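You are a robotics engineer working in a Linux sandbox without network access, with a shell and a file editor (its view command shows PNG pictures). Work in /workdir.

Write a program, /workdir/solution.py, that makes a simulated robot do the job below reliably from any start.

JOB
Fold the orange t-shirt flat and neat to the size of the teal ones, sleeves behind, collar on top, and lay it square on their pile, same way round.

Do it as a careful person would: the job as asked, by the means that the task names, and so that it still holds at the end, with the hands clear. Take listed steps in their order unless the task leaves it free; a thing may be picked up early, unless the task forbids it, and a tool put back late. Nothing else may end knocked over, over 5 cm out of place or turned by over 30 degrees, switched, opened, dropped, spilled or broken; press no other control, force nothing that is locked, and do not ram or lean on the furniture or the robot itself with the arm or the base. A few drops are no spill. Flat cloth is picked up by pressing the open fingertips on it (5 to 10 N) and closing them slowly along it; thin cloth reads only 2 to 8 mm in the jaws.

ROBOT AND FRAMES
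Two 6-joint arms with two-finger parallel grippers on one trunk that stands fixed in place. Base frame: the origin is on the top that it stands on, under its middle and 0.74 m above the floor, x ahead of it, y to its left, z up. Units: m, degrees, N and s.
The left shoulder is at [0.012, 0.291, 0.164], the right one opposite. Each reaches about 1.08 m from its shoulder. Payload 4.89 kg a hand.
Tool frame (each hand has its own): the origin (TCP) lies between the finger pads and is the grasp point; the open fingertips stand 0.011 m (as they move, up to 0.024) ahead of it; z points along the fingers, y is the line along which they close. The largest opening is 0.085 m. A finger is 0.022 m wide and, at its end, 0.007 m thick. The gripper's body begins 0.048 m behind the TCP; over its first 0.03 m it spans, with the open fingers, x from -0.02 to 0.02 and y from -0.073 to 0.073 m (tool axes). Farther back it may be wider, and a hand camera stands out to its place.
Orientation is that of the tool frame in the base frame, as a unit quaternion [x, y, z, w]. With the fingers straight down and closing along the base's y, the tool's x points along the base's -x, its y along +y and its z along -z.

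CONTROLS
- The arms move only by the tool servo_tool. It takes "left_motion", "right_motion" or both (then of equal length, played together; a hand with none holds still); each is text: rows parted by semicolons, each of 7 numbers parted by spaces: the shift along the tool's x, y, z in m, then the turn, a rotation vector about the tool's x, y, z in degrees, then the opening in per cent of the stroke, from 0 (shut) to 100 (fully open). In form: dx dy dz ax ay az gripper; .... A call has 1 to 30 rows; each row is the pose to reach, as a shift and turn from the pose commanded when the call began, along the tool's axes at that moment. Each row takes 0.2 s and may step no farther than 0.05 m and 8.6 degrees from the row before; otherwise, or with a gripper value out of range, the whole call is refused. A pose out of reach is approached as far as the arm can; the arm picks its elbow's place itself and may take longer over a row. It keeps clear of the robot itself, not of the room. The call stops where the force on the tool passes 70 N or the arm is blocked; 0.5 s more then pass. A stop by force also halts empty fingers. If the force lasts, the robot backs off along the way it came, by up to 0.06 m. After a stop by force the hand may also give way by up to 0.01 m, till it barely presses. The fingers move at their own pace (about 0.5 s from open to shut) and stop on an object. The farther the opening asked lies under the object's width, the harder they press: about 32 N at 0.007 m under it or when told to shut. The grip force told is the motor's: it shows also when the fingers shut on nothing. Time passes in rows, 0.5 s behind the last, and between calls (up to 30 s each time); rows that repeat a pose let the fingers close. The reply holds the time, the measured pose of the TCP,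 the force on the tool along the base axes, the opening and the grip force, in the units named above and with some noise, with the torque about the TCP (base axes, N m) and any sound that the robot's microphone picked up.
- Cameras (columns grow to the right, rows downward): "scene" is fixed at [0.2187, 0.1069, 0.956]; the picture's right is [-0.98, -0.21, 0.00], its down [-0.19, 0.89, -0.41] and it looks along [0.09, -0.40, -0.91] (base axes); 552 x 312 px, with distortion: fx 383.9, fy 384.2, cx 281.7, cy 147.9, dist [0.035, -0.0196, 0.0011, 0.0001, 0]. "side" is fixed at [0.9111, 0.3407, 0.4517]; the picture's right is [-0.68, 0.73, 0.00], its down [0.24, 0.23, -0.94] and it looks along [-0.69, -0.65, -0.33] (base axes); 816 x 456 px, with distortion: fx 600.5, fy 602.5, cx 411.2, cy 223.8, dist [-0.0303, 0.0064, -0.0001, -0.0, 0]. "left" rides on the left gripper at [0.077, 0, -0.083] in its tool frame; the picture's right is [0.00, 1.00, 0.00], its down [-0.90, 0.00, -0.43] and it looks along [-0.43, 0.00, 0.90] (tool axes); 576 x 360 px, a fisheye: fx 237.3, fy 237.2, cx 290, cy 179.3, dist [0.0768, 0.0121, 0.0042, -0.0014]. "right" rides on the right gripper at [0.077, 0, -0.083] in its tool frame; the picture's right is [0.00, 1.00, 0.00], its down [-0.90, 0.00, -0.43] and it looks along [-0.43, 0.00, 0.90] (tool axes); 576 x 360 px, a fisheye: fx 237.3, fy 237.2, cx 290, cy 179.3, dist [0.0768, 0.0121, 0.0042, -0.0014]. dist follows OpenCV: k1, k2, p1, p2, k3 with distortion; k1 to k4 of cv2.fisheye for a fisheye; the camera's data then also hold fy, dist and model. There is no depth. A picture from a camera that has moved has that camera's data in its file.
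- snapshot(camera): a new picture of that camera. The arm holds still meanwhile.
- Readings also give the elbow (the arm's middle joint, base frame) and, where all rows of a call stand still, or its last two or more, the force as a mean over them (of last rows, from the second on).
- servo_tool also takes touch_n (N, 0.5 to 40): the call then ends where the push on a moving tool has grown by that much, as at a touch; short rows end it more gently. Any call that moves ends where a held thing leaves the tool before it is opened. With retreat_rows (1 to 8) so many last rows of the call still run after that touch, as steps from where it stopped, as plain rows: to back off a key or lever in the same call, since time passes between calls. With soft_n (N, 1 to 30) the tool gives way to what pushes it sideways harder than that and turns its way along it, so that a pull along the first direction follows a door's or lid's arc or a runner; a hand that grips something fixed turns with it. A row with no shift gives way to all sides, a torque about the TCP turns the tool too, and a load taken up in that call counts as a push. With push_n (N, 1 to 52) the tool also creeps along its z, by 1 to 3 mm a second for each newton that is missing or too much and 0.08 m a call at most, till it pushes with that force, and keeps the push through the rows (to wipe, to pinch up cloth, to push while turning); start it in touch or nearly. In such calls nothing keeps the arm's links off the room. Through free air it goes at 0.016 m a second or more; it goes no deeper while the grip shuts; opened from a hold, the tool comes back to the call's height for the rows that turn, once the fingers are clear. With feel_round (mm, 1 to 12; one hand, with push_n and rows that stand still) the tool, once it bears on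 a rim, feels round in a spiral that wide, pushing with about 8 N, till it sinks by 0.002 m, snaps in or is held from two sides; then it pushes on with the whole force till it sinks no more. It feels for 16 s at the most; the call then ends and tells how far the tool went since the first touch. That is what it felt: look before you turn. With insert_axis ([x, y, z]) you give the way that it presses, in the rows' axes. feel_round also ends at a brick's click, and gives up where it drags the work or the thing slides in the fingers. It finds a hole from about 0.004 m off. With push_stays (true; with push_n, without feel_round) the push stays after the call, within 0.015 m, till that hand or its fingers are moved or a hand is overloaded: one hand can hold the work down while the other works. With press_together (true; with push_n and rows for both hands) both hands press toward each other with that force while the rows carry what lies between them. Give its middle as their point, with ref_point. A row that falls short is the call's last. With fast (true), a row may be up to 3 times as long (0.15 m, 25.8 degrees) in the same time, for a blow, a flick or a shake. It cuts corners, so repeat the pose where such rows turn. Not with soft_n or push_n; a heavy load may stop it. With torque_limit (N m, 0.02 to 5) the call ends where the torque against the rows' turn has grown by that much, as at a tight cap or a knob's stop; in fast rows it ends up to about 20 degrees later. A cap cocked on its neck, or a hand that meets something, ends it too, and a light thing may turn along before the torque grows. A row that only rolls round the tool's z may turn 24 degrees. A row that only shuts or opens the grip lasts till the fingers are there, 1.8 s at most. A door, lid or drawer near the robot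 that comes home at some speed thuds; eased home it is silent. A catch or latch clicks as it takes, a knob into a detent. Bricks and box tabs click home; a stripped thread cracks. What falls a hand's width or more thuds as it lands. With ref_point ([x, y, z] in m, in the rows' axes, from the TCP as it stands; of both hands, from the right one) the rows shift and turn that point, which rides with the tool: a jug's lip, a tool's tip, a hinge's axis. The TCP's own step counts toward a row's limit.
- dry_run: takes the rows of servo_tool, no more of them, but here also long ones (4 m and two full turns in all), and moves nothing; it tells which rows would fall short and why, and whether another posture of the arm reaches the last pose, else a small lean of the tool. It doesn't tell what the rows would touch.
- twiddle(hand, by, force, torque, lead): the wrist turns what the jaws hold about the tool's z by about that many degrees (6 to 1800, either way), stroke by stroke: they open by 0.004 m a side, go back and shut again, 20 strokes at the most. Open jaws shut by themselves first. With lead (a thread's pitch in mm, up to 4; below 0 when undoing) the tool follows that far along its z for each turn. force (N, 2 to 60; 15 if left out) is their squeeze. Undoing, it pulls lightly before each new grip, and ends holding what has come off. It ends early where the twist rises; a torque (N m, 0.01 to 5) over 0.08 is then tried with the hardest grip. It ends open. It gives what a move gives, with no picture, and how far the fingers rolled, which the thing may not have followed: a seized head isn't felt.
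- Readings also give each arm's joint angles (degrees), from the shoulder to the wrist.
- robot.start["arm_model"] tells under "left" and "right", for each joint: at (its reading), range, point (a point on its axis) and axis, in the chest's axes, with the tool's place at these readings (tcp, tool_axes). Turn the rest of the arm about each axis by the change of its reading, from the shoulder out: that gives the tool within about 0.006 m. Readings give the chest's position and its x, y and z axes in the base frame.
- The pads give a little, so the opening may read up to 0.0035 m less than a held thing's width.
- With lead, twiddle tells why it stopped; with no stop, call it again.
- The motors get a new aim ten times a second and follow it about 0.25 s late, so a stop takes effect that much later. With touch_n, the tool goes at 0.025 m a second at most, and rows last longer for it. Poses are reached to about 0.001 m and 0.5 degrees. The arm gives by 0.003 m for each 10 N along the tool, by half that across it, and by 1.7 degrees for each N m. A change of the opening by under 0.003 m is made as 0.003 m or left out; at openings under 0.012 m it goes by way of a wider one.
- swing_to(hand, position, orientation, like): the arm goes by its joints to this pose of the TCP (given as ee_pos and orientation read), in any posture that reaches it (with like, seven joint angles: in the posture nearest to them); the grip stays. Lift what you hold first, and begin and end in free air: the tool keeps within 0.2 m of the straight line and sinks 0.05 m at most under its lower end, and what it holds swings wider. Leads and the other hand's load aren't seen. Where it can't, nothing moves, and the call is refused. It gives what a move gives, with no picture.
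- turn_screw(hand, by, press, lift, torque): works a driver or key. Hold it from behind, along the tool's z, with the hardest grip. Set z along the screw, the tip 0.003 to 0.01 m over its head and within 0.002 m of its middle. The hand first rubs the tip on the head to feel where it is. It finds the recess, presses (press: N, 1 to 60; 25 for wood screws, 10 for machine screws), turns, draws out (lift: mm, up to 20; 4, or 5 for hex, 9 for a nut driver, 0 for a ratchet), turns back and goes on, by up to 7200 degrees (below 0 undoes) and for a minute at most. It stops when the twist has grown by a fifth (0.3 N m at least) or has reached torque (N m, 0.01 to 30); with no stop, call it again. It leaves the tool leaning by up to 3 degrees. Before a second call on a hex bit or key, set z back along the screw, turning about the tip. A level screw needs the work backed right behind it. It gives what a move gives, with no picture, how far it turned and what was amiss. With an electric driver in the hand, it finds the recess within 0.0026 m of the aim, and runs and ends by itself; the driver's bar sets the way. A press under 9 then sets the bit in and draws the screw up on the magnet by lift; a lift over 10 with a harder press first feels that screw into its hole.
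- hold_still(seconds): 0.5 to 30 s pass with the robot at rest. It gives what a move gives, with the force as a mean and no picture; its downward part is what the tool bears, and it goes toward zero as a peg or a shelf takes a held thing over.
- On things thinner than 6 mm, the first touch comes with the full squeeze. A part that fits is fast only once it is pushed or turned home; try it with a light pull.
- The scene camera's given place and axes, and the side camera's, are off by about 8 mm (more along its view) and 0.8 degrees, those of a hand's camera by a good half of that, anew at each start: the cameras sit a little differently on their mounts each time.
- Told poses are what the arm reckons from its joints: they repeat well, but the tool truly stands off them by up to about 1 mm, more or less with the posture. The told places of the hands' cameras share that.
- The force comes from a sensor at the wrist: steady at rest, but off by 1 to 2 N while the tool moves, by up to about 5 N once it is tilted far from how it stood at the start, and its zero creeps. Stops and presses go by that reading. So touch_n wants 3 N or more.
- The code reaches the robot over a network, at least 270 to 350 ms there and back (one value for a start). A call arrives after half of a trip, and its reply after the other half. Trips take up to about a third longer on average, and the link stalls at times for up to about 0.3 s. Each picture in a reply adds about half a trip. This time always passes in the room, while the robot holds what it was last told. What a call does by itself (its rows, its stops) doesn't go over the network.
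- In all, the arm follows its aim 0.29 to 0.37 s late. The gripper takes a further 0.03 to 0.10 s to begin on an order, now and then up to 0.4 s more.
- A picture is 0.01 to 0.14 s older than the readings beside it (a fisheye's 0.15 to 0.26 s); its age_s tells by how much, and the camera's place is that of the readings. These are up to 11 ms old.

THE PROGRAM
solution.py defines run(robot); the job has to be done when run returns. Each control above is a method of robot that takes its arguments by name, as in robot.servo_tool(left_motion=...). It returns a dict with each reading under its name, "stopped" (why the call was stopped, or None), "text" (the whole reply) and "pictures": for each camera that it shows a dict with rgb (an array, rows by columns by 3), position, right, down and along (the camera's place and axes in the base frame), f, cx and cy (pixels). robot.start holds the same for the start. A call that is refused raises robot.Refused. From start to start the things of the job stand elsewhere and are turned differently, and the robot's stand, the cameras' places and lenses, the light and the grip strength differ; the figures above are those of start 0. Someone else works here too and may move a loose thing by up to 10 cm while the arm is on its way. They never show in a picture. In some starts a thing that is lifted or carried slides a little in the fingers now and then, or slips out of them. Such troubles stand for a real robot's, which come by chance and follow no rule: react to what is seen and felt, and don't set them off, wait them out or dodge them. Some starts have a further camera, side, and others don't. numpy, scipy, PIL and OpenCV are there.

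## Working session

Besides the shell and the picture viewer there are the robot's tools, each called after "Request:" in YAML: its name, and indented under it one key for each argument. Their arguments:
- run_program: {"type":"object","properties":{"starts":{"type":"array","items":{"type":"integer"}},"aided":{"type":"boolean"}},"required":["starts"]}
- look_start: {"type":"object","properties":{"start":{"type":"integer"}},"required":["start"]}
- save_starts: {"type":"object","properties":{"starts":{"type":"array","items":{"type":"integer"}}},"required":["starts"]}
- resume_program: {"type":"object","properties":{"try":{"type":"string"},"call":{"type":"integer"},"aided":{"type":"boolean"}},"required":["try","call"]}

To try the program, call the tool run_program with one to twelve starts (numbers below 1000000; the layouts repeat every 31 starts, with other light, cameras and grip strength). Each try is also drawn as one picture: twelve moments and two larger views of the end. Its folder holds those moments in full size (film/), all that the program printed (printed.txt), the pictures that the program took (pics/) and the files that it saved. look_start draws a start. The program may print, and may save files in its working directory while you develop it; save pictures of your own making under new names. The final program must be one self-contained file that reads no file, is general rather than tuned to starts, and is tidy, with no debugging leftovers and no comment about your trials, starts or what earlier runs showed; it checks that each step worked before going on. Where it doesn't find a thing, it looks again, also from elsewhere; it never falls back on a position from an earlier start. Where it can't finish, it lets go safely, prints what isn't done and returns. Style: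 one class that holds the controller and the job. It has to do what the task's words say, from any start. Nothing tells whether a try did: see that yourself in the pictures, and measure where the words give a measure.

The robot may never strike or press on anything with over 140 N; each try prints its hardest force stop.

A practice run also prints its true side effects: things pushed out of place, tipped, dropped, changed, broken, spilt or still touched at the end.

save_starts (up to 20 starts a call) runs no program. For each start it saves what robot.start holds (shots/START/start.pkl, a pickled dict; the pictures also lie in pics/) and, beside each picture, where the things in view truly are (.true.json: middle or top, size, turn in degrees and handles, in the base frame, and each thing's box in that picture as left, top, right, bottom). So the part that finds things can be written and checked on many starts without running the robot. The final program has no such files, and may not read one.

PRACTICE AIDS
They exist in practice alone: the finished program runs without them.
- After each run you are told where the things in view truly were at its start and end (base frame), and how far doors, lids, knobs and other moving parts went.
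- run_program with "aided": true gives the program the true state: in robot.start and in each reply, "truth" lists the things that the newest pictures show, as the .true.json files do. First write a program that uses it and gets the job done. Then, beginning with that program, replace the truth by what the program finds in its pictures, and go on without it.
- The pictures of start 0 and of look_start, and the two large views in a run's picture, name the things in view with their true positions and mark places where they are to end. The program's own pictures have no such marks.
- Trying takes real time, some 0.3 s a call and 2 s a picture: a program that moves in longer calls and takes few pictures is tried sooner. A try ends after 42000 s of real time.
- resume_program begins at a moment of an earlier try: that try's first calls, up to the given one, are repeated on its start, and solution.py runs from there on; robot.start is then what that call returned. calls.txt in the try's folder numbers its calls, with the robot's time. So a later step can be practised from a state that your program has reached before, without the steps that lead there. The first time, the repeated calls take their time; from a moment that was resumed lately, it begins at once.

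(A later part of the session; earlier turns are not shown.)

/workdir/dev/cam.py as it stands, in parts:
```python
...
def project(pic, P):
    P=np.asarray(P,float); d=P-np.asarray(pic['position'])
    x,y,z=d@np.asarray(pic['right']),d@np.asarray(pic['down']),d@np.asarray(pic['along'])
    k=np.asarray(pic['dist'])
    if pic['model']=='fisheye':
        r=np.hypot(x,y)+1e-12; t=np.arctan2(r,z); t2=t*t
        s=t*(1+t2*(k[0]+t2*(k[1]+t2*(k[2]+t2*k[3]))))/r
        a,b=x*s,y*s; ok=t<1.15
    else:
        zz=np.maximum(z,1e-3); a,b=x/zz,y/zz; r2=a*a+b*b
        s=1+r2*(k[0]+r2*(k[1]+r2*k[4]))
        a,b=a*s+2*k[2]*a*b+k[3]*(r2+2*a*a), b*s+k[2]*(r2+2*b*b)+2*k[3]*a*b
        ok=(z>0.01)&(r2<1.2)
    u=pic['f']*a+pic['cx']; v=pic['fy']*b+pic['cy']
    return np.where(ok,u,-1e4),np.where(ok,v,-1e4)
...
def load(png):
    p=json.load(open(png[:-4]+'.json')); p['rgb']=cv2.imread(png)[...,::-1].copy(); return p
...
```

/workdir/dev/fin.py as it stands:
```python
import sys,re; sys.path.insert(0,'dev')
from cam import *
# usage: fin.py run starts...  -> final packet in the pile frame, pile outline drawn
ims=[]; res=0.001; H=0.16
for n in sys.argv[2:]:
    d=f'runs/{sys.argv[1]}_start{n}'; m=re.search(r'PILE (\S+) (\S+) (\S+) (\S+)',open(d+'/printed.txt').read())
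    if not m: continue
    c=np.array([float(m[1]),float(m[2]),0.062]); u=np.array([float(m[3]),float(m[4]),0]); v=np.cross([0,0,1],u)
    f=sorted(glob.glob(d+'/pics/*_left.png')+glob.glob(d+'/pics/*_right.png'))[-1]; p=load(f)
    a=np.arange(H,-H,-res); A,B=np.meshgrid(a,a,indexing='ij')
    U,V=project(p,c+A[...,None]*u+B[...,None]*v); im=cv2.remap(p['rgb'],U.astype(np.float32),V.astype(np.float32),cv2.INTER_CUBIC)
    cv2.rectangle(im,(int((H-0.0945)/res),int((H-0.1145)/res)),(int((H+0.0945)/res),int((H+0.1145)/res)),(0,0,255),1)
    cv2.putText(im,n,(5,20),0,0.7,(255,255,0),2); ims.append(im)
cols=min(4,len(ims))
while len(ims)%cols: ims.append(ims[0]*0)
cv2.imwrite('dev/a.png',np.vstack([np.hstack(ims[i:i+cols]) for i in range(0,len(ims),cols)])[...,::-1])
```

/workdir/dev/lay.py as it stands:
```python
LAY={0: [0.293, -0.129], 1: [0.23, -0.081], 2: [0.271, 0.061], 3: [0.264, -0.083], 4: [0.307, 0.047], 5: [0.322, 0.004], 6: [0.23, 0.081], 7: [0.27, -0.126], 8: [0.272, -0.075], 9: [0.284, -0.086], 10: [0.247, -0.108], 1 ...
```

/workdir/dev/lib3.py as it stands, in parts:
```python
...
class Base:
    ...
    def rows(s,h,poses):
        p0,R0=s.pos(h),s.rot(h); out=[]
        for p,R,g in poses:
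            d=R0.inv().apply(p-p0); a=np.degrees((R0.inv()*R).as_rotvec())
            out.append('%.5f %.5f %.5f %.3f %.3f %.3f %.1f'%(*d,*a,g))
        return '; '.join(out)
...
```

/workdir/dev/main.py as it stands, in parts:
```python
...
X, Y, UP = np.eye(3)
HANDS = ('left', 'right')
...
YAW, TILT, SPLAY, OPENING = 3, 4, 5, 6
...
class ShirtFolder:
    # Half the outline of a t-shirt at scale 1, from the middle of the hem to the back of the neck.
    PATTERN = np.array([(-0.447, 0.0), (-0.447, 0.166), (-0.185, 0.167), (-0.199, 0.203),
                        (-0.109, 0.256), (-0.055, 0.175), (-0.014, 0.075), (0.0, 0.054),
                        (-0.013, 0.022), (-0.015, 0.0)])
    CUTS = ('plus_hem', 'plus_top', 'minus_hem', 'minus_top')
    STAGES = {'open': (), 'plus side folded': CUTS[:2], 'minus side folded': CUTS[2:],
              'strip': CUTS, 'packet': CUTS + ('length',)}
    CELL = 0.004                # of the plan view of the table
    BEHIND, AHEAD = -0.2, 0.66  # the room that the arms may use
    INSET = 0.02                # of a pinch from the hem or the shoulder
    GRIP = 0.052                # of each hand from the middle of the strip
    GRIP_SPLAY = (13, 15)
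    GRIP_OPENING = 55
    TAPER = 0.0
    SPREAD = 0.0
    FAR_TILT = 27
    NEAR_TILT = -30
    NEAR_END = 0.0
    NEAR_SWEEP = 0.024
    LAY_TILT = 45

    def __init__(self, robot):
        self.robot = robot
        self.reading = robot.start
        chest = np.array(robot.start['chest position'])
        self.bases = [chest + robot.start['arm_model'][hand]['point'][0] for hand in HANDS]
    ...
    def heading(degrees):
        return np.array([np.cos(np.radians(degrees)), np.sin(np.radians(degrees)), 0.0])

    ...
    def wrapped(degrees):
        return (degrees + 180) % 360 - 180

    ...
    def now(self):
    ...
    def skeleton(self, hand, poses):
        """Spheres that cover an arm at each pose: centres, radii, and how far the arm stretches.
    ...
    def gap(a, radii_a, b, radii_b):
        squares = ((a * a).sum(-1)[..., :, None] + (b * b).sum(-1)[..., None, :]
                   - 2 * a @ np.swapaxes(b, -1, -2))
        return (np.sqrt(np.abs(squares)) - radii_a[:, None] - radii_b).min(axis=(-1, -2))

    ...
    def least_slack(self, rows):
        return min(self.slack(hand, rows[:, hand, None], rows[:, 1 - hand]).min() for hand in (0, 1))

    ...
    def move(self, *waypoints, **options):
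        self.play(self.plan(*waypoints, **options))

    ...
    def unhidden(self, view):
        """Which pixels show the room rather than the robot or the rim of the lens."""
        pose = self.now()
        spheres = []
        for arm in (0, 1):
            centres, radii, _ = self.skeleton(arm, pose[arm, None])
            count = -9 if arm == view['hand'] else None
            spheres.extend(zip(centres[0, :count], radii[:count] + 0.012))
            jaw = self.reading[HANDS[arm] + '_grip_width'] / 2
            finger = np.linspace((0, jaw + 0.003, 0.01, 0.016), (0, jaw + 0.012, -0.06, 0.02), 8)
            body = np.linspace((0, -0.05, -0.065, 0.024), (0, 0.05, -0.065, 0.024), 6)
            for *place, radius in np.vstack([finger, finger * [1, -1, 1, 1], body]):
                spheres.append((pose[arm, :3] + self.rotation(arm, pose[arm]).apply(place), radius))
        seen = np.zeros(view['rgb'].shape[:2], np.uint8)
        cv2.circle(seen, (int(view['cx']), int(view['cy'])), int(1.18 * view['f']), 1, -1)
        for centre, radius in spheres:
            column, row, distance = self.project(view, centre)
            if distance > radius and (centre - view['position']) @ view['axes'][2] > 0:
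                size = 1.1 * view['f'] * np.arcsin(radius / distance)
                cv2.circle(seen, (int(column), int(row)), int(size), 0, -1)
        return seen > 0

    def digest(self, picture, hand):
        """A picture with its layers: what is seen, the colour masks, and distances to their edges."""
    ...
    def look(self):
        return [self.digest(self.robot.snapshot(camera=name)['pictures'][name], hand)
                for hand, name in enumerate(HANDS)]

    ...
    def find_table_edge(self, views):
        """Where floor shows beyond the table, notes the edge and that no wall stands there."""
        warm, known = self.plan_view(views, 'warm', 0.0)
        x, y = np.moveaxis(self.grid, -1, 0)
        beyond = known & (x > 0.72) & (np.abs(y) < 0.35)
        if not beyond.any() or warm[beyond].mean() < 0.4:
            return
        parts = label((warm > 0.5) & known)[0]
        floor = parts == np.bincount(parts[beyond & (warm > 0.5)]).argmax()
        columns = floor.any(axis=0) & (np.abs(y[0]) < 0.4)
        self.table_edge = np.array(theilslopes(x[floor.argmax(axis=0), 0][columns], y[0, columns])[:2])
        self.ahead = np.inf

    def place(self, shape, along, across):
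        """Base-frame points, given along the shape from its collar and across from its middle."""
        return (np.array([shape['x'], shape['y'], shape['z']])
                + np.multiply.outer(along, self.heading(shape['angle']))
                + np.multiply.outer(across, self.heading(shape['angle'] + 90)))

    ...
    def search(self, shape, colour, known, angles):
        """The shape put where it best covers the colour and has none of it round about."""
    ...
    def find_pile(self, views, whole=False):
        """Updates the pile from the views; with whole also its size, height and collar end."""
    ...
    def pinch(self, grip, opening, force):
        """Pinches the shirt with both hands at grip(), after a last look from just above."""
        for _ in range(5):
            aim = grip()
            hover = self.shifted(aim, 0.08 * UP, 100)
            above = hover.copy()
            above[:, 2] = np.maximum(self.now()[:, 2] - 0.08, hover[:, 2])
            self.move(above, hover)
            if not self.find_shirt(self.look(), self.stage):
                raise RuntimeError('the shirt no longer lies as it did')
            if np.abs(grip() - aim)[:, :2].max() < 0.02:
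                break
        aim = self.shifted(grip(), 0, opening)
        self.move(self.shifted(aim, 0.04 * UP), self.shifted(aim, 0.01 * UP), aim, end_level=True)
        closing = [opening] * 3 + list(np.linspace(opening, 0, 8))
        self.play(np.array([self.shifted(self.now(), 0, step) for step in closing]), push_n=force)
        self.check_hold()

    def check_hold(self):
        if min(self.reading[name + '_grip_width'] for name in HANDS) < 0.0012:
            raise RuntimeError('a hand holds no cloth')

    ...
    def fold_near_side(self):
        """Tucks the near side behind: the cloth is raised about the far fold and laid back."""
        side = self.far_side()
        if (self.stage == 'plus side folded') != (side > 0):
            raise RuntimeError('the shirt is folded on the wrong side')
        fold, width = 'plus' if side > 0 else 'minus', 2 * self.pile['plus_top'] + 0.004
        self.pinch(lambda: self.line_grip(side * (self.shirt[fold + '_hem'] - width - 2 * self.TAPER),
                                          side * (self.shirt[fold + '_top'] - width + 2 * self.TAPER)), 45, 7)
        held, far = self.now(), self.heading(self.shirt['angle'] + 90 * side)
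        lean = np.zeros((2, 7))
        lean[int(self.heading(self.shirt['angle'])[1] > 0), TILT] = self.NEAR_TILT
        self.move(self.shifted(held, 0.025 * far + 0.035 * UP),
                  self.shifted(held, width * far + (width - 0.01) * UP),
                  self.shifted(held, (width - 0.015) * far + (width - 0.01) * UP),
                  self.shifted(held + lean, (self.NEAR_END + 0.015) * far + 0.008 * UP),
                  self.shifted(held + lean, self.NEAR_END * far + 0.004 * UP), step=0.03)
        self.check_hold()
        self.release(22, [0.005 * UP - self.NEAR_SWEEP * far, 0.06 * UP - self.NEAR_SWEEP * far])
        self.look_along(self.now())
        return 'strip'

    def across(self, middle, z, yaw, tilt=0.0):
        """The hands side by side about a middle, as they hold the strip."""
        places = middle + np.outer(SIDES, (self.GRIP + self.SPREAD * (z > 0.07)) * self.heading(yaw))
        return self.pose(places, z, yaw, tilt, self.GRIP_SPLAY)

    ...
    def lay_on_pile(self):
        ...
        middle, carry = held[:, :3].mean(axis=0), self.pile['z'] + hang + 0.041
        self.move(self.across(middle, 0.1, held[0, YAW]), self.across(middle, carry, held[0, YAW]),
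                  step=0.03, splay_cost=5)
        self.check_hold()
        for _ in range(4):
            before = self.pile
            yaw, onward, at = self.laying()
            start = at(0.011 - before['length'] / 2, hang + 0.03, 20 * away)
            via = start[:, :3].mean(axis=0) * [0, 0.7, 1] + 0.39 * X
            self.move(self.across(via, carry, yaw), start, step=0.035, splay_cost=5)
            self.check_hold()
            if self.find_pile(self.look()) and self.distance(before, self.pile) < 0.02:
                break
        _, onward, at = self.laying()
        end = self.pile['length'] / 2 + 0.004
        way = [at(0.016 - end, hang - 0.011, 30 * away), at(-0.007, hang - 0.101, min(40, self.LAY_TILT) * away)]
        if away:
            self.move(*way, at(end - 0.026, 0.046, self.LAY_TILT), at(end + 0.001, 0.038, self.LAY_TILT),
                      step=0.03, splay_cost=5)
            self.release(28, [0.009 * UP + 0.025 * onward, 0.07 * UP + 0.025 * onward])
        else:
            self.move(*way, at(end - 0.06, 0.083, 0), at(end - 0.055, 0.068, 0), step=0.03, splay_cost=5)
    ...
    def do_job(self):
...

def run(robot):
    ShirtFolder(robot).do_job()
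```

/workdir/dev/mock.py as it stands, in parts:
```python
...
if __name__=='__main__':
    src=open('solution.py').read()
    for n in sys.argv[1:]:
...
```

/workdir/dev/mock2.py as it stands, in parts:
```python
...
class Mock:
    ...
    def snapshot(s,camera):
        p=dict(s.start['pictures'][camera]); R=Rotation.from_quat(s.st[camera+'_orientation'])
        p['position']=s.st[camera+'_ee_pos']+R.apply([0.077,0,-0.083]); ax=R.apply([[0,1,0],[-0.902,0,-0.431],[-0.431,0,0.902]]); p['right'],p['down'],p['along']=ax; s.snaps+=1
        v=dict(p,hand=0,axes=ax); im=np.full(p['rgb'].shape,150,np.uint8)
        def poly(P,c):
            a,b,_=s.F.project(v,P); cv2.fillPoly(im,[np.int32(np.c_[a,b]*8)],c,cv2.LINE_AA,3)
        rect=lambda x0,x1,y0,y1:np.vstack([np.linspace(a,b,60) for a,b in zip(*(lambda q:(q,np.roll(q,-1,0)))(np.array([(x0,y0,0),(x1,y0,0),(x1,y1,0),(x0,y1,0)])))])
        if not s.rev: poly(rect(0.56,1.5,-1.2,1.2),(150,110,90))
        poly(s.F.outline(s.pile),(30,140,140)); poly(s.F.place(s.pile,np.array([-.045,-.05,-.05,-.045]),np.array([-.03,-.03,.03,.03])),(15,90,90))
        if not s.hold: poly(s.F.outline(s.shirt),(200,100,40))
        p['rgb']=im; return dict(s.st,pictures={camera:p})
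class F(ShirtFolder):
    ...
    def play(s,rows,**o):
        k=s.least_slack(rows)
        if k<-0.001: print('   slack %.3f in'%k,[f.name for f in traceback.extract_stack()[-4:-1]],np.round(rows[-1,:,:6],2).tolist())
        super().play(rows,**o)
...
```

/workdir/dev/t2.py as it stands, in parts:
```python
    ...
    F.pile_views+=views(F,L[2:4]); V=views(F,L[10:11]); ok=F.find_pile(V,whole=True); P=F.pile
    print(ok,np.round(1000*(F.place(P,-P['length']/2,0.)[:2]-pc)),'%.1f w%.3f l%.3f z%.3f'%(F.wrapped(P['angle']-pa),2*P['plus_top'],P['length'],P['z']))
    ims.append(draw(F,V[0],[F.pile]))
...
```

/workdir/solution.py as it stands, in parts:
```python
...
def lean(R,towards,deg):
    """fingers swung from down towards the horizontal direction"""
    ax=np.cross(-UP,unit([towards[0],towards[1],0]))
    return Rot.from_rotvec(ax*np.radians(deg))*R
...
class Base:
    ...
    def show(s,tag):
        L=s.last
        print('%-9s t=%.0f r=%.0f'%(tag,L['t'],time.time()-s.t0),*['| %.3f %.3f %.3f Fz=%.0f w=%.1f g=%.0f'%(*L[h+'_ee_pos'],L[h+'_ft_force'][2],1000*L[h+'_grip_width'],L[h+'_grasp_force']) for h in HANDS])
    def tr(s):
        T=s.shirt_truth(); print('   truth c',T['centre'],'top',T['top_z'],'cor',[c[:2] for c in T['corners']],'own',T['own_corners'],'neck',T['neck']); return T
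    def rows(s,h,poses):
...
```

```bash
cd /workdir; python - <<'E'
s=open('dev/main.py').read()
old=s[s.index("        parts = label((warm > 0.5) & known)[0]"):s.index("        self.ahead = np.inf")]
new='''        table = known & ~binary_fill_holes(warm > 0.5) & (x < 0.72) & (np.abs(y) < 0.4)
        columns = table.any(axis=0)
        self.table_edge = np.array(theilslopes((x * table).max(axis=0)[columns], y[0, columns])[:2])
'''
s=s.replace(old,new)
open('dev/main.py','w').write(s)
s=open('dev/mock2.py').read()
s=s.replace("""    worst=9
""","""    def why(s,rows):
        out=[]
        for hand in (0,1):
            c,r,st=s.skeleton(hand,rows[:,hand]); mast=np.linspace((0.0, 0.0, 0.05), (-0.2, 0.0, 0.9), 18)
            room=dict(reach=0.8-st,behind=(c[...,0]-r).min(-1)-s.BEHIND,ahead=s.ahead-(c[...,0]+r).max(-1),own=s.gap(c[:,:17],r[:17],c[:,-21:],r[-21:])-0.046,mast=s.gap(c,r,mast,np.full(18,.025))-.025,other=s.gap(c,r,s.skeleton(1-hand,rows[:,1-hand])[0],r)-0.036)
            out+=[(round(float(v.min()),3),k,hand,int(v.argmin()),len(rows),np.round(rows[v.argmin(),hand,:6],2).tolist()) for k,v in room.items()]
        return min(out)
    def lean_clear(s,rows,*a):
        r=super().lean_clear(rows,*a)
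        if s.least_slack(r)<-0.001: print('   ',[f.name for f in traceback.extract_stack()[-4:-3]],s.why(r))
        return r
""").replace("        if k<-0.001: print('   slack","        if 0: print('   slack").replace(",m.log)",")").replace("rect(0.56,","rect(0.6,")
open('dev/mock2.py','w').write(s)
E
python dev/mock2.py 0 1 3 4 5 11 12 13 14 15 17 18 19 | cut -c1-190
```

```text
0 ok t 65 calls 25 snaps 22 cpu 4
    ['lay_on_pile'] (-0.018, 'other', 0, 7, 22, [0.37, 0.11, 0.31, 125.54, -0.0, 13.0])
1 the arms have no room for the next move['<module>', 'do_job', 'lay_on_pile', 'move', 'plan'] t 51 calls 20 snaps 18 cpu 6
    ['lay_on_pile'] (-0.004, 'other', 0, 6, 19, [0.37, 0.12, 0.31, 131.52, -0.0, 13.0])
3 ok t 65 calls 25 snaps 22 cpu 5
    ['lay_on_pile'] (-0.013, 'other', 0, 7, 20, [0.37, -0.1, 0.31, 124.94, -0.0, 13.0])
4 the arms have no room for the next move['<module>', 'do_job', 'lay_on_pile', 'move', 'plan'] t 51 calls 20 snaps 18 cpu 4
    ['lay_on_pile'] (-0.008, 'other', 0, 6, 22, [0.37, 0.18, 0.31, 131.99, -0.0, 13.0])
5 the arms have no room for the next move['<module>', 'do_job', 'lay_on_pile', 'move', 'plan'] t 55 calls 21 snaps 20 cpu 6
    ['survey'] (-0.002, 'ahead', 0, 0, 13, [0.64, 0.2, 0.26, 172.97, -10.0, 12.42])
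    ['lay_on_pile'] (-0.006, 'other', 0, 7, 21, [0.37, 0.16, 0.31, 126.15, -0.0, 13.0])
11 ok t 66 calls 25 snaps 22 cpu 5
    ['lay_on_pile'] (-0.006, 'other', 0, 6, 20, [0.37, 0.09, 0.31, 133.38, 0.0, 13.0])
12 ok t 64 calls 25 snaps 22 cpu 5
    ['lay_on_pile'] (-0.009, 'other', 0, 7, 19, [0.37, 0.15, 0.31, 124.64, -0.0, 13.0])
13 the arms have no room for the next move['<module>', 'do_job', 'lay_on_pile', 'move', 'plan'] t 50 calls 20 snaps 18 cpu 4
14 ok t 65 calls 25 snaps 22 cpu 4
15 ok t 66 calls 25 snaps 22 cpu 7
    ['lay_on_pile'] (-0.014, 'other', 0, 7, 23, [0.37, 0.12, 0.31, 124.62, 0.0, 13.0])
17 the arms have no room for the next move['<module>', 'do_job', 'lay_on_pile', 'move', 'plan'] t 51 calls 20 snaps 18 cpu 5
18 ok t 70 calls 26 snaps 24 cpu 8
19 ok t 65 calls 25 snaps 22 cpu 5
```

```bash
cd /workdir; python - <<'E'
s=open('dev/main.py').read()
old=s[s.index("            via = start[:, :3]"):s.index("            self.check_hold()\n            if self.find_pile(self.look())")]
new='''            via = start[:, :3].mean(axis=0) * [0, 0.7, 1] + 0.39 * X
            here = self.now()
            turning = zip(np.linspace(here[:, :3].mean(axis=0), via, 9), np.linspace(here[0, YAW], yaw, 9))
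            self.move(*[self.across(place, carry, turn) for place, turn in turning][1:], start,
                      step=0.035, splay_cost=5)
'''
s=s.replace(old,new)
open('dev/main.py','w').write(s)
E
python dev/mock2.py 0 1 2 3 4 5 6 7 8 9 10 11 12 13 14 15 16 17 18 19 | cut -c1-190
```

```text
0 ok t 66 calls 25 snaps 22 cpu 4
1 ok t 67 calls 25 snaps 22 cpu 5
2 ok t 66 calls 25 snaps 22 cpu 4
3 ok t 65 calls 25 snaps 22 cpu 3
4 ok t 65 calls 25 snaps 22 cpu 5
5 ok t 71 calls 26 snaps 24 cpu 6
6 ok t 66 calls 25 snaps 22 cpu 5
7 ok t 66 calls 25 snaps 22 cpu 6
8 ok t 66 calls 25 snaps 22 cpu 5
9 ok t 66 calls 25 snaps 22 cpu 6
10 ok t 66 calls 25 snaps 22 cpu 6
    ['survey'] (-0.002, 'ahead', 0, 0, 13, [0.64, 0.2, 0.26, 172.97, -10.0, 12.42])
11 ok t 67 calls 25 snaps 22 cpu 5
12 ok t 65 calls 25 snaps 22 cpu 4
13 ok t 65 calls 25 snaps 22 cpu 4
14 ok t 66 calls 25 snaps 22 cpu 4
15 ok t 67 calls 25 snaps 22 cpu 6
16 ok t 66 calls 25 snaps 22 cpu 5
17 ok t 66 calls 25 snaps 22 cpu 4
18 ok t 70 calls 26 snaps 24 cpu 8
19 ok t 66 calls 25 snaps 22 cpu 5
```

```bash
cd /workdir; python - <<'E'
s=open('dev/main.py').read()
s=s.replace("    NEAR_TILT = -30\n","    NEAR_TILT = (-30, 0)\n")
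s=s.replace("        lean[int(self.heading(self.shirt['angle'])[1] > 0), TILT] = self.NEAR_TILT\n","        lean[:, TILT] = self.NEAR_TILT[::-1 if self.heading(self.shirt['angle'])[1] > 0 else 1]\n")
open('dev/main.py','w').write(s)
E
cat > dev/harness.py <<'E'

import traceback
class Dev(ShirtFolder):
    def __init__(s,robot):
        super().__init__(robot); s.f=open('log.txt','w'); s.T={}; s.merge(robot.start); s.key=None
        if s.T:
            c0=np.array(s.T['orange']['centre'][:2]); s.key=min(LAY,key=lambda k:np.linalg.norm(c0-LAY[k])); V=VAR.get(s.key,{}); s.__dict__.update(V); s.say('variant',s.key,V)
    def say(s,*a): print(*a,file=s.f,flush=True)
    def merge(s,r):
        for t in r.get('truth') or []:
            k='orange' if 'orange' in t['name'] else 'teal' if 'teal' in t['name'] and t['centre'][2]>0.02 else None
            if k: s.T[k]=t
    def look(s):
        R=[s.robot.snapshot(camera=h) for h in HANDS]
        for r in R: s.merge(r)
        return [s.digest(r['pictures'][h],i) for i,(r,h) in enumerate(zip(R,HANDS))]
    def play(s,rows,**o):
        try: super().play(rows,**o)
        finally:
            r=s.reading; s.say('  t%.1f'%r['t'],traceback.extract_stack()[-3].name,np.round(s.now()[:,:6],3).tolist(),'w',[r[h+'_grip_width'] for h in HANDS],'F',[r[h+'_ft_force'] for h in HANDS])
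    def track(s,shape,free,views,colour,any_way):
        m=super().track(shape,free,views,colour,any_way); s.say('   match',colour,len(free),'%.3f'%m[0]); return m
    def find_shirt(s,views,stage):
        ok=super().find_shirt(views,stage)
        if ok: s.say('SHIRT',stage,{k:round(float(v),3) for k,v in s.shirt.items()},'neck',np.round(s.place(s.shirt,-0.014,0.)[:2],3)); s.say('TRUE',s.T.get('orange'))
        return ok
    def study_pile(s):
        super().study_pile(); P=s.pile; s.say('PILEFIT',np.round(s.place(P,-P['length']/2,0.),3),'%.1f w%.3f l%.3f'%(s.wrapped(P['angle']),2*P['plus_top'],P['length']),s.T.get('teal'))
    def result(s):
        s.look()
        if 'teal' in s.T:
            t=s.T['teal']; pc=np.array(t['centre']); pu=s.heading(t['yaw']+90); T=s.T['orange']; pv=np.cross(UP,pu)
            rel=lambda q:[round(float((np.array(q)-pc)@k),3) for k in (pu,pv)]
            s.say('RESULT',s.key,'top',T['top_z'],'cor',sorted(rel(q) for q in T['corners']),'neck',rel(T['neck']),'own',[rel(q) for q in T['own_corners']]); s.say('LAST',T)
        else: pc=s.place(s.pile,-s.pile['length']/2,0.); pu=s.heading(s.pile['angle'])
        s.say('PILE',*pc[:2],*pu[:2])
def run(robot):
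    d=Dev(robot)
    try: d.do_job(); d.result()
    except Exception as e: d.say(traceback.format_exc()); print('FAILED',repr(e)[:150]); d.look()
E
cat > dev/build.py <<'E'
import sys
s=open('dev/main.py').read(); s=s[:s.index('def run(robot)')]
open('solution.py','w').write(s+open('dev/lay.py').read()+'\n'+open('dev/var.py').read()+open('dev/harness.py').read())
E
cat > dev/var.py <<'E'
VAR={0:dict(NEAR_TILT=(-30,-30)),1:dict(NEAR_TILT=(0,0),NEAR_END=0.006,NEAR_SWEEP=0.016),2:dict(),3:dict(),4:dict(NEAR_TILT=(-30,-30)),5:dict(NEAR_END=0.006,NEAR_SWEEP=0.016),
6:dict(NEAR_END=0.006,NEAR_SWEEP=0.016),7:dict(NEAR_TILT=(-30,-30),SPREAD=0.004),8:dict(TAPER=0.003),9:dict(NEAR_TILT=(20,20)),10:dict(GRIP=0.045,GRIP_SPLAY=(16,18)),11:dict(SPREAD=-0.004)}
E
python - <<'E'
s=open('/workdir/dev/fin.py').read()
s=s.replace("open(d+'/printed.txt').read())","open(d+'/log.txt').read())")
s=s.replace("f=sorted(glob.glob(d+'/pics/*_left.png')+glob.glob(d+'/pics/*_right.png'))[-1]; p=load(f)","f=sorted(glob.glob(d+'/pics/*_'+('left' if c[1]>0 else 'right')+'.png'))[-1]; p=load(f)")
open('/workdir/dev/fin.py','w').write(s)
E
python dev/build.py; python - <<'E'
import sys; sys.path.insert(0,'dev')
from mock2 import Mock
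G={}; exec(open('solution.py').read(),G); G['run'](Mock(3)); print(open('log.txt').read()[-600:])
E
rm log.txt
```

```text
at64(0.023799999999999998), np.float64(0.023799999999999998)] F [[0.0, 0.0, 0.0], [0.0, 0.0, 0.0]]
  t62.8 lay_on_pile [[0.538, 0.419, 0.222, 82.878, 45.0, 13.0], [0.516, 0.237, 0.222, -97.122, 45.0, 15.0]] w [np.float64(0.08499999999999999), np.float64(0.08499999999999999)] F [[0.0, 0.0, 0.0], [0.0, 0.0, 0.0]]
  t65.3 view_pile [[0.386, 0.285, 0.26, 90.0, -0.0, -0.0], [0.42, -0.075, 0.26, -90.0, 0.0, -0.0]] w [np.float64(0.08499999999999999), np.float64(0.08499999999999999)] F [[0.0, 0.0, 0.0], [0.0, 0.0, 0.0]]
PILE 0.3861468222447665 0.345452013939131 -0.9922836303498307 0.12398869682257557
```

Request:
run_program:
  starts: [0,1,2,3,4,5,6,7,8,9,10,11]
  aided: true

```text
start 0: the program ran to its end; ended at 108 s after 49 calls; force stops 0; side effects: none; picture: runs/011_start0/film.png
truly, at the start (base frame, m): orange t-shirt middle [0.293, -0.129, 0.002], its own corners (two of the hem, then the upper outer ends) [[0.388, 0.14, 0.002], [0.068, 0.047, 0.002], [0.083, -0.309, 0.003], [0.567, -0.168, 0.003]], the middle of its top edge [0.349, -0.324, 0.002], 100% lying open
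truly, at the end (base frame, m): orange t-shirt middle [0.288, 0.317, 0.058], its own corners (two of the hem, then the upper outer ends) [[0.213, 0.272, 0.052], [0.207, 0.353, 0.046], [0.219, 0.28, 0.057], [0.241, 0.305, 0.047]], the middle of its top edge [0.184, 0.29, 0.045], 28% lying open; folded teal t-shirt middle [0.276, 0.313, 0.031], turned 104.0 degrees; folded teal t-shirt middle [0.274, 0.315, 0.01], turned 101.0 degrees

start 1: the program ran to its end; ended at 102 s after 49 calls; force stops 0; side effects: none; picture: runs/011_start1/film.png
truly, at the start (base frame, m): orange t-shirt middle [0.23, -0.081, 0.002], its own corners (two of the hem, then the upper outer ends) [[0.44, 0.112, 0.002], [0.114, 0.179, 0.002], [-0.041, -0.142, 0.003], [0.453, -0.244, 0.003]], the middle of its top edge [0.189, -0.28, 0.002], 100% lying open; folded teal t-shirt middle [0.366, 0.353, 0.031], turned 64.0 degrees; folded teal t-shirt middle [0.373, 0.355, 0.01], turned 61.0 degrees
truly, at the end (base frame, m): orange t-shirt middle [0.375, 0.348, 0.055], its own corners (two of the hem, then the upper outer ends) [[0.259, 0.326, 0.047], [0.336, 0.437, 0.047], [0.313, 0.353, 0.06], [0.336, 0.373, 0.056]], the middle of its top edge [0.276, 0.404, 0.043], 31% lying open; folded teal t-shirt middle [0.366, 0.353, 0.031], turned 64.0 degrees; folded teal t-shirt middle [0.373, 0.355, 0.01], turned 61.0 degrees

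start 2: the program ran to its end; ended at 100 s after 49 calls; force stops 0; side effects: none; picture: runs/011_start2/film.png
truly, at the start (base frame, m): orange t-shirt middle [0.271, 0.061, 0.002], its own corners (two of the hem, then the upper outer ends) [[0.094, -0.162, 0.002], [0.427, -0.178, 0.002], [0.529, 0.164, 0.003], [0.025, 0.186, 0.002]], the middle of its top edge [0.281, 0.264, 0.002], 100% lying open; folded teal t-shirt middle [0.275, -0.342, 0.031], turned -61.0 degrees
truly, at the end (base frame, m): orange t-shirt middle [0.268, -0.356, 0.056], its own corners (two of the hem, then the upper outer ends) [[0.311, -0.293, 0.047], [0.345, -0.352, 0.05], [0.305, -0.335, 0.053], [0.335, -0.358, 0.059]], the middle of its top edge [0.384, -0.297, 0.041], 31% lying open; folded teal t-shirt middle [0.275, -0.342, 0.031], turned -61.0 degrees; folded teal t-shirt middle [0.278, -0.353, 0.01], turned -64.0 degrees

start 3: the program ran to its end; ended at 103 s after 49 calls; force stops 0; side effects: none; picture: runs/011_start3/film.png
truly, at the start (base frame, m): orange t-shirt middle [0.264, -0.083, 0.002], its own corners (two of the hem, then the upper outer ends) [[0.46, 0.125, 0.002], [0.129, 0.168, 0.002], [-0.001, -0.164, 0.003], [0.499, -0.23, 0.003]], the middle of its top edge [0.238, -0.284, 0.002], 100% lying open; folded teal t-shirt middle [0.386, 0.345, 0.031], turned 83.0 degrees; folded teal t-shirt middle [0.389, 0.36, 0.01], turned 80.0 degrees
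truly, at the end (base frame, m): orange t-shirt middle [0.392, 0.337, 0.053], its own corners (two of the hem, then the upper outer ends) [[0.301, 0.281, 0.047], [0.322, 0.413, 0.048], [0.33, 0.314, 0.056], [0.318, 0.35, 0.049]], the middle of its top edge [0.274, 0.362, 0.043], 32% lying open; folded teal t-shirt middle [0.386, 0.345, 0.031], turned 83.0 degrees; folded teal t-shirt middle [0.389, 0.36, 0.01], turned 80.0 degrees

start 4: the program ran to its end; ended at 52 s after 26 calls; force stops 0; side effects: rainbow tee is still touched; picture: runs/011_start4/film.png
truly, at the start (base frame, m): orange t-shirt middle [0.307, 0.047, 0.002], its own corners (two of the hem, then the upper outer ends) [[0.147, -0.189, 0.002], [0.48, -0.18, 0.002], [0.556, 0.169, 0.003], [0.051, 0.155, 0.003]], the middle of its top edge [0.301, 0.25, 0.002], 100% lying open; folded teal t-shirt middle [0.309, -0.362, 0.031], turned -110.0 degrees
truly, at the end (base frame, m): orange t-shirt middle [0.399, 0.049, 0.01], its own corners (two of the hem, then the upper outer ends) [[0.373, -0.18, 0.002], [0.407, -0.177, 0.002], [0.33, 0.156, 0.001], [0.449, 0.162, 0.005]], the middle of its top edge [0.393, 0.248, 0.002], 46% lying open; folded teal t-shirt middle [0.309, -0.362, 0.031], turned -110.0 degrees; folded teal t-shirt middle [0.304, -0.366, 0.01], turned -113.0 degrees
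FAILED RuntimeError('a hand did not get to its place')

start 5: the program ran to its end; ended at 112 s after 52 calls; force stops 0; side effects: none; picture: runs/011_start5/film.png
truly, at the start (base frame, m): orange t-shirt middle [0.322, 0.004, 0.002], its own corners (two of the hem, then the upper outer ends) [[0.497, 0.229, 0.002], [0.164, 0.242, 0.002], [0.065, -0.1, 0.002], [0.568, -0.118, 0.002]], the middle of its top edge [0.314, -0.199, 0.002], 100% lying open; folded teal t-shirt middle [0.303, 0.432, 0.031], turned 77.0 degrees; folded teal t-shirt middle [0.307, 0.442, 0.01], turned 74.0 degrees
truly, at the end (base frame, m): orange t-shirt middle [0.31, 0.426, 0.055], its own corners (two of the hem, then the upper outer ends) [[0.224, 0.41, 0.057], [0.251, 0.494, 0.052], [0.228, 0.423, 0.059], [0.233, 0.45, 0.045]], the middle of its top edge [0.203, 0.449, 0.044], 29% lying open; folded teal t-shirt middle [0.304, 0.432, 0.031], turned 77.0 degrees; folded teal t-shirt middle [0.307, 0.442, 0.01], turned 74.0 degrees

start 6: the program ran to its end; ended at 102 s after 49 calls; force stops 0; side effects: none; picture: runs/011_start6/film.png
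truly, at the start (base frame, m): orange t-shirt middle [0.23, 0.081, 0.002], its own corners (two of the hem, then the upper outer ends) [[0.077, -0.16, 0.002], [0.409, -0.14, 0.002], [0.475, 0.21, 0.003], [-0.029, 0.181, 0.003]], the middle of its top edge [0.218, 0.284, 0.002], 100% lying open; folded teal t-shirt middle [0.282, -0.329, 0.031], turned -75.0 degrees; folded teal t-shirt middle [0.284, -0.331, 0.01], turned -78.0 degrees
truly, at the end (base frame, m): orange t-shirt middle [0.27, -0.342, 0.054], its own corners (two of the hem, then the upper outer ends) [[0.328, -0.287, 0.046], [0.336, -0.354, 0.052], [0.326, -0.317, 0.043], [0.339, -0.328, 0.05]], the middle of its top edge [0.4, -0.328, 0.043], 32% lying open; folded teal t-shirt middle [0.282, -0.329, 0.031], turned -75.0 degrees; folded teal t-shirt middle [0.284, -0.331, 0.01], turned -78.0 degrees

start 7: the program ran to its end; ended at 108 s after 49 calls; force stops 0; side effects: none; picture: runs/011_start7/film.png
truly, at the start (base frame, m): orange t-shirt middle [0.27, -0.126, 0.002], its own corners (two of the hem, then the upper outer ends) [[0.503, 0.039, 0.002], [0.188, 0.147, 0.002], [-0.006, -0.152, 0.003], [0.471, -0.316, 0.003]], the middle of its top edge [0.204, -0.318, 0.002], 100% lying open; folded teal t-shirt middle [0.424, 0.332, 0.031], turned 106.0 degrees; folded teal t-shirt middle [0.422, 0.335, 0.01], turned 104.0 degrees
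truly, at the end (base frame, m): orange t-shirt middle [0.442, 0.333, 0.055], its own corners (two of the hem, then the upper outer ends) [[0.373, 0.276, 0.054], [0.364, 0.338, 0.049], [0.379, 0.295, 0.058], [0.402, 0.326, 0.05]], the middle of its top edge [0.341, 0.287, 0.046], 30% lying open; folded teal t-shirt middle [0.424, 0.332, 0.031], turned 106.0 degrees; folded teal t-shirt middle [0.422, 0.335, 0.01], turned 104.0 degrees

start 8: the program ran to its end; ended at 105 s after 49 calls; force stops 0; side effects: none; picture: runs/011_start8/film.png
truly, at the start (base frame, m): orange t-shirt middle [0.272, -0.075, 0.002], its own corners (two of the hem, then the upper outer ends) [[0.444, 0.152, 0.002], [0.111, 0.161, 0.002], [0.017, -0.183, 0.003], [0.521, -0.196, 0.003]], the middle of its top edge [0.267, -0.278, 0.002], 100% lying open; folded teal t-shirt middle [0.283, 0.284, 0.031], turned 88.0 degrees; folded teal t-shirt middle [0.285, 0.295, 0.01], turned 86.0 degrees
truly, at the end (base frame, m): orange t-shirt middle [0.291, 0.286, 0.057], its own corners (two of the hem, then the upper outer ends) [[0.221, 0.25, 0.049], [0.213, 0.341, 0.046], [0.213, 0.27, 0.06], [0.227, 0.297, 0.056]], the middle of its top edge [0.2, 0.286, 0.044], 28% lying open; folded teal t-shirt middle [0.283, 0.284, 0.031], turned 88.0 degrees; folded teal t-shirt middle [0.285, 0.295, 0.01], turned 86.0 degrees

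start 9: the program ran to its end; ended at 105 s after 49 calls; force stops 0; side effects: none; picture: runs/011_start9/film.png
truly, at the start (base frame, m): orange t-shirt middle [0.284, -0.086, 0.002], its own corners (two of the hem, then the upper outer ends) [[0.422, 0.163, 0.002], [0.091, 0.124, 0.002], [0.047, -0.229, 0.003], [0.548, -0.171, 0.003]], the middle of its top edge [0.307, -0.288, 0.002], 100% lying open; folded teal t-shirt middle [0.329, 0.274, 0.031], turned 114.0 degrees; folded teal t-shirt middle [0.327, 0.283, 0.01], turned 111.0 degrees
truly, at the end (base frame, m): orange t-shirt middle [0.342, 0.275, 0.057], its own corners (two of the hem, then the upper outer ends) [[0.284, 0.194, 0.059], [0.273, 0.279, 0.055], [0.299, 0.23, 0.063], [0.284, 0.252, 0.053]], the middle of its top edge [0.24, 0.233, 0.043], 29% lying open; folded teal t-shirt middle [0.329, 0.274, 0.031], turned 114.0 degrees; folded teal t-shirt middle [0.327, 0.283, 0.01], turned 111.0 degrees

start 10: the program ran to its end; ended at 109 s after 49 calls; force stops 0; side effects: none; picture: runs/011_start10/film.png
truly, at the start (base frame, m): orange t-shirt middle [0.247, -0.108, 0.002], its own corners (two of the hem, then the upper outer ends) [[0.435, 0.107, 0.002], [0.103, 0.138, 0.002], [-0.014, -0.199, 0.003], [0.488, -0.245, 0.003]], the middle of its top edge [0.229, -0.31, 0.002], 100% lying open; folded teal t-shirt middle [0.372, 0.305, 0.031], turned 112.0 degrees; folded teal t-shirt middle [0.37, 0.312, 0.01], turned 109.0 degrees
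truly, at the end (base frame, m): orange t-shirt middle [0.388, 0.308, 0.056], its own corners (two of the hem, then the upper outer ends) [[0.331, 0.251, 0.049], [0.3, 0.307, 0.046], [0.355, 0.249, 0.067], [0.348, 0.289, 0.051]], the middle of its top edge [0.283, 0.265, 0.043], 29% lying open; folded teal t-shirt middle [0.372, 0.305, 0.031], turned 112.0 degrees; folded teal t-shirt middle [0.37, 0.312, 0.01], turned 109.0 degrees

start 11: the program ran to its end; ended at 108 s after 49 calls; force stops 0; side effects: none; picture: runs/011_start11/film.png
truly, at the start (base frame, m): orange t-shirt middle [0.233, -0.059, 0.002], its own corners (two of the hem, then the upper outer ends) [[0.405, 0.168, 0.002], [0.073, 0.177, 0.002], [-0.022, -0.167, 0.003], [0.482, -0.18, 0.003]], the middle of its top edge [0.228, -0.262, 0.002], 100% lying open; folded teal t-shirt middle [0.346, 0.378, 0.031], turned 79.0 degrees; folded teal t-shirt middle [0.349, 0.39, 0.01], turned 76.0 degrees
truly, at the end (base frame, m): orange t-shirt middle [0.358, 0.38, 0.055], its own corners (two of the hem, then the upper outer ends) [[0.271, 0.372, 0.057], [0.294, 0.443, 0.06], [0.286, 0.356, 0.062], [0.307, 0.411, 0.049]], the middle of its top edge [0.248, 0.408, 0.043], 29% lying open; folded teal t-shirt middle [0.346, 0.378, 0.031], turned 79.0 degrees; folded teal t-shirt middle [0.349, 0.39, 0.01], turned 76.0 degrees
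```

```bash
cd /workdir; python dev/fin.py 011 0 1 2 3 5 6 7 8 9 10 11; grep -h RESULT runs/011_*/log.txt; tail -n 14 runs/011_start4/log.txt | cut -c1-260
```

```text
RESULT 0 top 0.083 cor [[-0.112, -0.083], [-0.112, 0.083], [0.086, -0.108], [0.088, 0.1]] neck [0.095, 0.0] own [[0.071, 0.025], [0.057, -0.056], [0.063, 0.018], [0.036, -0.001]]
RESULT 1 top 0.08 cor [[-0.111, -0.085], [-0.107, 0.092], [0.086, 0.112], [0.092, -0.104]] neck [0.103, -0.006] own [[0.084, 0.071], [0.064, -0.062], [0.048, 0.023], [0.036, -0.005]]
RESULT 10 top 0.078 cor [[-0.123, 0.086], [-0.112, -0.092], [0.084, 0.1], [0.098, -0.089]] neck [0.098, 0.004] own [[0.058, 0.035], [0.066, -0.029], [0.037, 0.046], [0.028, 0.006]]
RESULT 11 top 0.073 cor [[-0.111, 0.084], [-0.11, -0.087], [0.088, 0.096], [0.093, -0.105]] neck [0.102, -0.011] own [[0.072, 0.02], [0.063, -0.054], [0.055, 0.033], [0.045, -0.025]]
RESULT 2 top 0.082 cor [[-0.113, -0.097], [-0.11, 0.088], [0.096, -0.109], [0.112, 0.085]] neck [0.117, -0.013] own [[0.055, 0.025], [0.056, -0.043], [0.03, -0.008], [0.045, -0.043]]
RESULT 3 top 0.077 cor [[-0.113, 0.084], [-0.104, -0.086], [0.084, 0.122], [0.092, -0.103]] neck [0.113, -0.003] own [[0.077, 0.074], [0.072, -0.06], [0.052, 0.038], [0.068, 0.003]]
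RESULT 5 top 0.084 cor [[-0.109, -0.078], [-0.108, 0.085], [0.079, 0.107], [0.096, -0.105]] neck [0.102, 0.006] own [[0.073, 0.039], [0.066, -0.048], [0.072, 0.026], [0.073, -0.002]]
RESULT 6 top 0.085 cor [[-0.126, -0.093], [-0.1, 0.088], [0.084, -0.122], [0.107, 0.089]] neck [0.114, -0.03] own [[0.055, 0.029], [0.046, -0.038], [0.046, 0.0], [0.055, -0.014]]
RESULT 7 top 0.078 cor [[-0.127, 0.086], [-0.104, -0.089], [0.08, 0.108], [0.088, -0.099]] neck [0.092, 0.02] own [[0.064, 0.04], [0.056, -0.022], [0.053, 0.023], [0.023, -0.0]]
RESULT 8 top 0.082 cor [[-0.109, 0.081], [-0.108, -0.086], [0.094, 0.092], [0.1, -0.104]] neck [0.083, 0.001] own [[0.061, 0.036], [0.072, -0.055], [0.069, 0.016], [0.056, -0.011]]
RESULT 9 top 0.083 cor [[-0.116, 0.082], [-0.107, -0.089], [0.077, 0.119], [0.103, -0.076]] neck [0.098, 0.001] own [[0.074, 0.055], [0.049, -0.027], [0.045, 0.028], [0.05, 0.002]]
              self.shifted(held + lean, (self.NEAR_END + 0.015) * far + 0.008 * UP),
              ^^^^^^^^^^^^^^^^^^^^^^^^^^^^^^^^^^^^^^^^^^^^^^^^^^^^^^^^^^^^^^^^^^^^^^
              self.shifted(held + lean, self.NEAR_END * far + 0.004 * UP), step=0.03)
              ^^^^^^^^^^^^^^^^^^^^^^^^^^^^^^^^^^^^^^^^^^^^^^^^^^^^^^^^^^^^^^^^^^^^^^^
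  File "solution.py", line 224, in move
    self.play(self.plan(*waypoints, **options))
    ~~~~~~~~~^^^^^^^^^^^^^^^^^^^^^^^^^^^^^^^^^^
  File "solution.py", line 729, in play
    try: super().play(rows,**o)
         ~~~~~~~~~~~~^^^^^^^^^^
  File "solution.py", line 221, in play
    raise RuntimeError('a hand did not get to its place')
RuntimeError: a hand did not get to its place
```

View /workdir/dev/a.png

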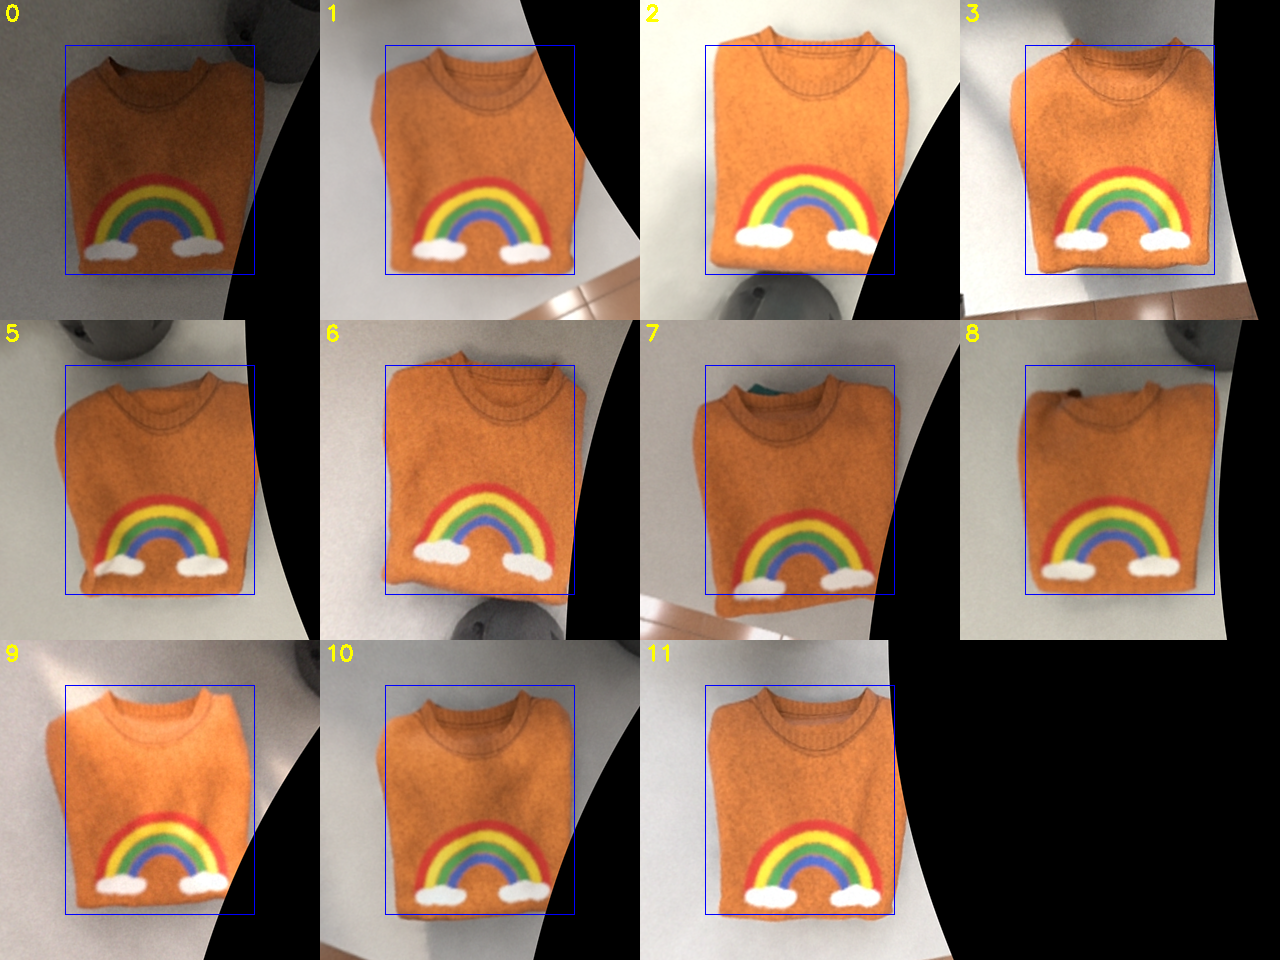

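```bash
cd /workdir; cat > dev/strip.py <<'E'
import sys,re,ast; sys.path.insert(0,'dev')
from cam import *
# strip before the last pinch, seen from the two views after fold 2
ims=[]
for n in sys.argv[3:]:
    d=f'runs/{sys.argv[1]}_start{n}'; L=open(d+'/log.txt').read().split('\n'); st=sys.argv[2]
    i=[k for k,l in enumerate(L) if l.startswith('SHIRT') and st in l[:30]]
    if not i: continue
    S=ast.literal_eval(re.search(r'\{.*\}',L[i[0]])[0]); k=sum(l.startswith('LOOK') for l in L[:i[0]]) or {'strip':6,'side':4}[st]
    F=sorted(glob.glob(d+'/pics/*_left.png')+glob.glob(d+'/pics/*_right.png'))[2*k:2*k+2]
    a=np.radians(S['angle']); u=np.array([np.cos(a),np.sin(a),0]); v=np.cross([0,0,1],u); v*=np.sign(v[0])
    A,B=np.meshgrid(np.arange(0.02,-0.48,-0.0012),np.arange(-0.135,0.125,0.0012),indexing='ij'); P=np.array([S['x'],S['y'],0.008])+A[...,None]*u+B[...,None]*v
    out=None
    for f in F:
        p=load(f); U,V=project(p,P); im=cv2.remap(p['rgb'],U.astype(np.float32),V.astype(np.float32),cv2.INTER_CUBIC); dist=np.linalg.norm(P-p['position'],axis=-1)
        if out is None: out,best=im,dist
        else: out[dist<best]=im[dist<best]
    out=np.uint8(np.clip(out*(200/np.percentile(out[...,0],80)),0,255))
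    for b in (-0.092,0.092): out[::4,int((b+0.135)/0.0012)]=(0,0,255)
    cv2.putText(out,n,(5,20),0,0.7,(255,255,0),2); ims.append(out)
    print(n,[S[c] for c in ('plus_hem','plus_top','minus_hem','minus_top','angle')],end='; ')
cols=min(6,len(ims))
while len(ims)%cols: ims.append(ims[0]*0)
cv2.imwrite('dev/a.png',np.vstack([np.hstack(ims[i:i+cols]) for i in range(0,len(ims),cols)])[...,::-1])
E
sed -i "s/        for r in R: s.merge(r)/        for r in R: s.merge(r)\n        s.say('LOOK')/" dev/harness.py
ls runs/011_start3/pics | tr '\n' ' '; python dev/strip.py 011 strip 0 1 2 3 5 6 7 8 9 10 11; grep -v -e TRUE -e match runs/011_start4/log.txt | grep '^  t' | tail -n 3 | cut -c1-260;  tail -n 3 runs/011_start4/calls.txt | cut -c1-100
```

```text
000_left.json 000_left.png 000_right.json 000_right.png 000_scene.json 000_scene.png 000_side.json 000_side.png 001_left.json 001_left.png 002_right.json 002_right.png 004_left.json 004_left.png 006_right.json 006_right.png 008_left.json 008_left.png 009_right.json 009_right.png 012_left.json 012_left.png 013_right.json 013_right.png 021_left.json 021_left.png 023_right.json 023_right.png 025_left.json 025_left.png 026_right.json 026_right.png 035_left.json 035_left.png 036_right.json 036_right.png 039_left.json 039_left.png 040_right.json 040_right.png 044_left.json 044_left.png 045_right.json 045_right.png 052_left.json 052_left.png 053_right.json 053_right.png 059_left.json 059_left.png 061_right.json 061_right.png 062_left.json 062_left.png 063_right.json 063_right.png 0 [0.087, 0.072, 0.084, 0.102, -88.832]; 1 [0.095, 0.08, 0.086, 0.107, -87.764]; 2 [0.093, 0.095, 0.085, 0.085, 92.99]; 3 [0.089, 0.082, 0.091, 0.093, -92.837]; 5 [0.086, 0.074, 0.085, 0.105, -89.008]; 6 [0.084, 0.099, 0.084, 0.087, 91.156]; 7 [0.085, 0.08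, 0.087, 0.098, -89.571]; 8 [0.089, 0.075, 0.084, 0.097, -88.924]; 9 [0.09, 0.085, 0.093, 0.093, -89.336]; 10 [0.091, 0.086, 0.09, 0.097, -91.034]; 11 [0.093, 0.085, 0.089, 0.097, -90.327];   t40.6 pinch [[0.308, 0.226, 0.03, 91.945, -0.003, -0.162], [0.309, -0.163, 0.029, -88.542, -0.086, 0.404]] w [0.0386, 0.0382] F [[0.7, 0.3, 0.6], [-0.2, -1.2, 0.3]]
  t45.5 fold_near_side [[0.308, 0.225, 0.027, 91.945, -0.082, -0.08], [0.308, -0.163, 0.027, -88.542, -0.248, 0.402]] w [0.0039, 0.0031] F [[1.3, -0.6, 2.5], [0.7, 0.2, 2.4]]
  t51.1 fold_near_side [[0.338, 0.226, 0.048, 91.588, -25.923, -1.048], [0.322, -0.163, 0.032, -88.723, -30.079, 0.244]] w [0.0039, 0.0031] F [[1.4, -0.6, 0.6], [-2.0, -0.8, -0.4]]
24 51.1 s servo_tool
25 51.4 s snapshot
26 51.9 s snapshot
```

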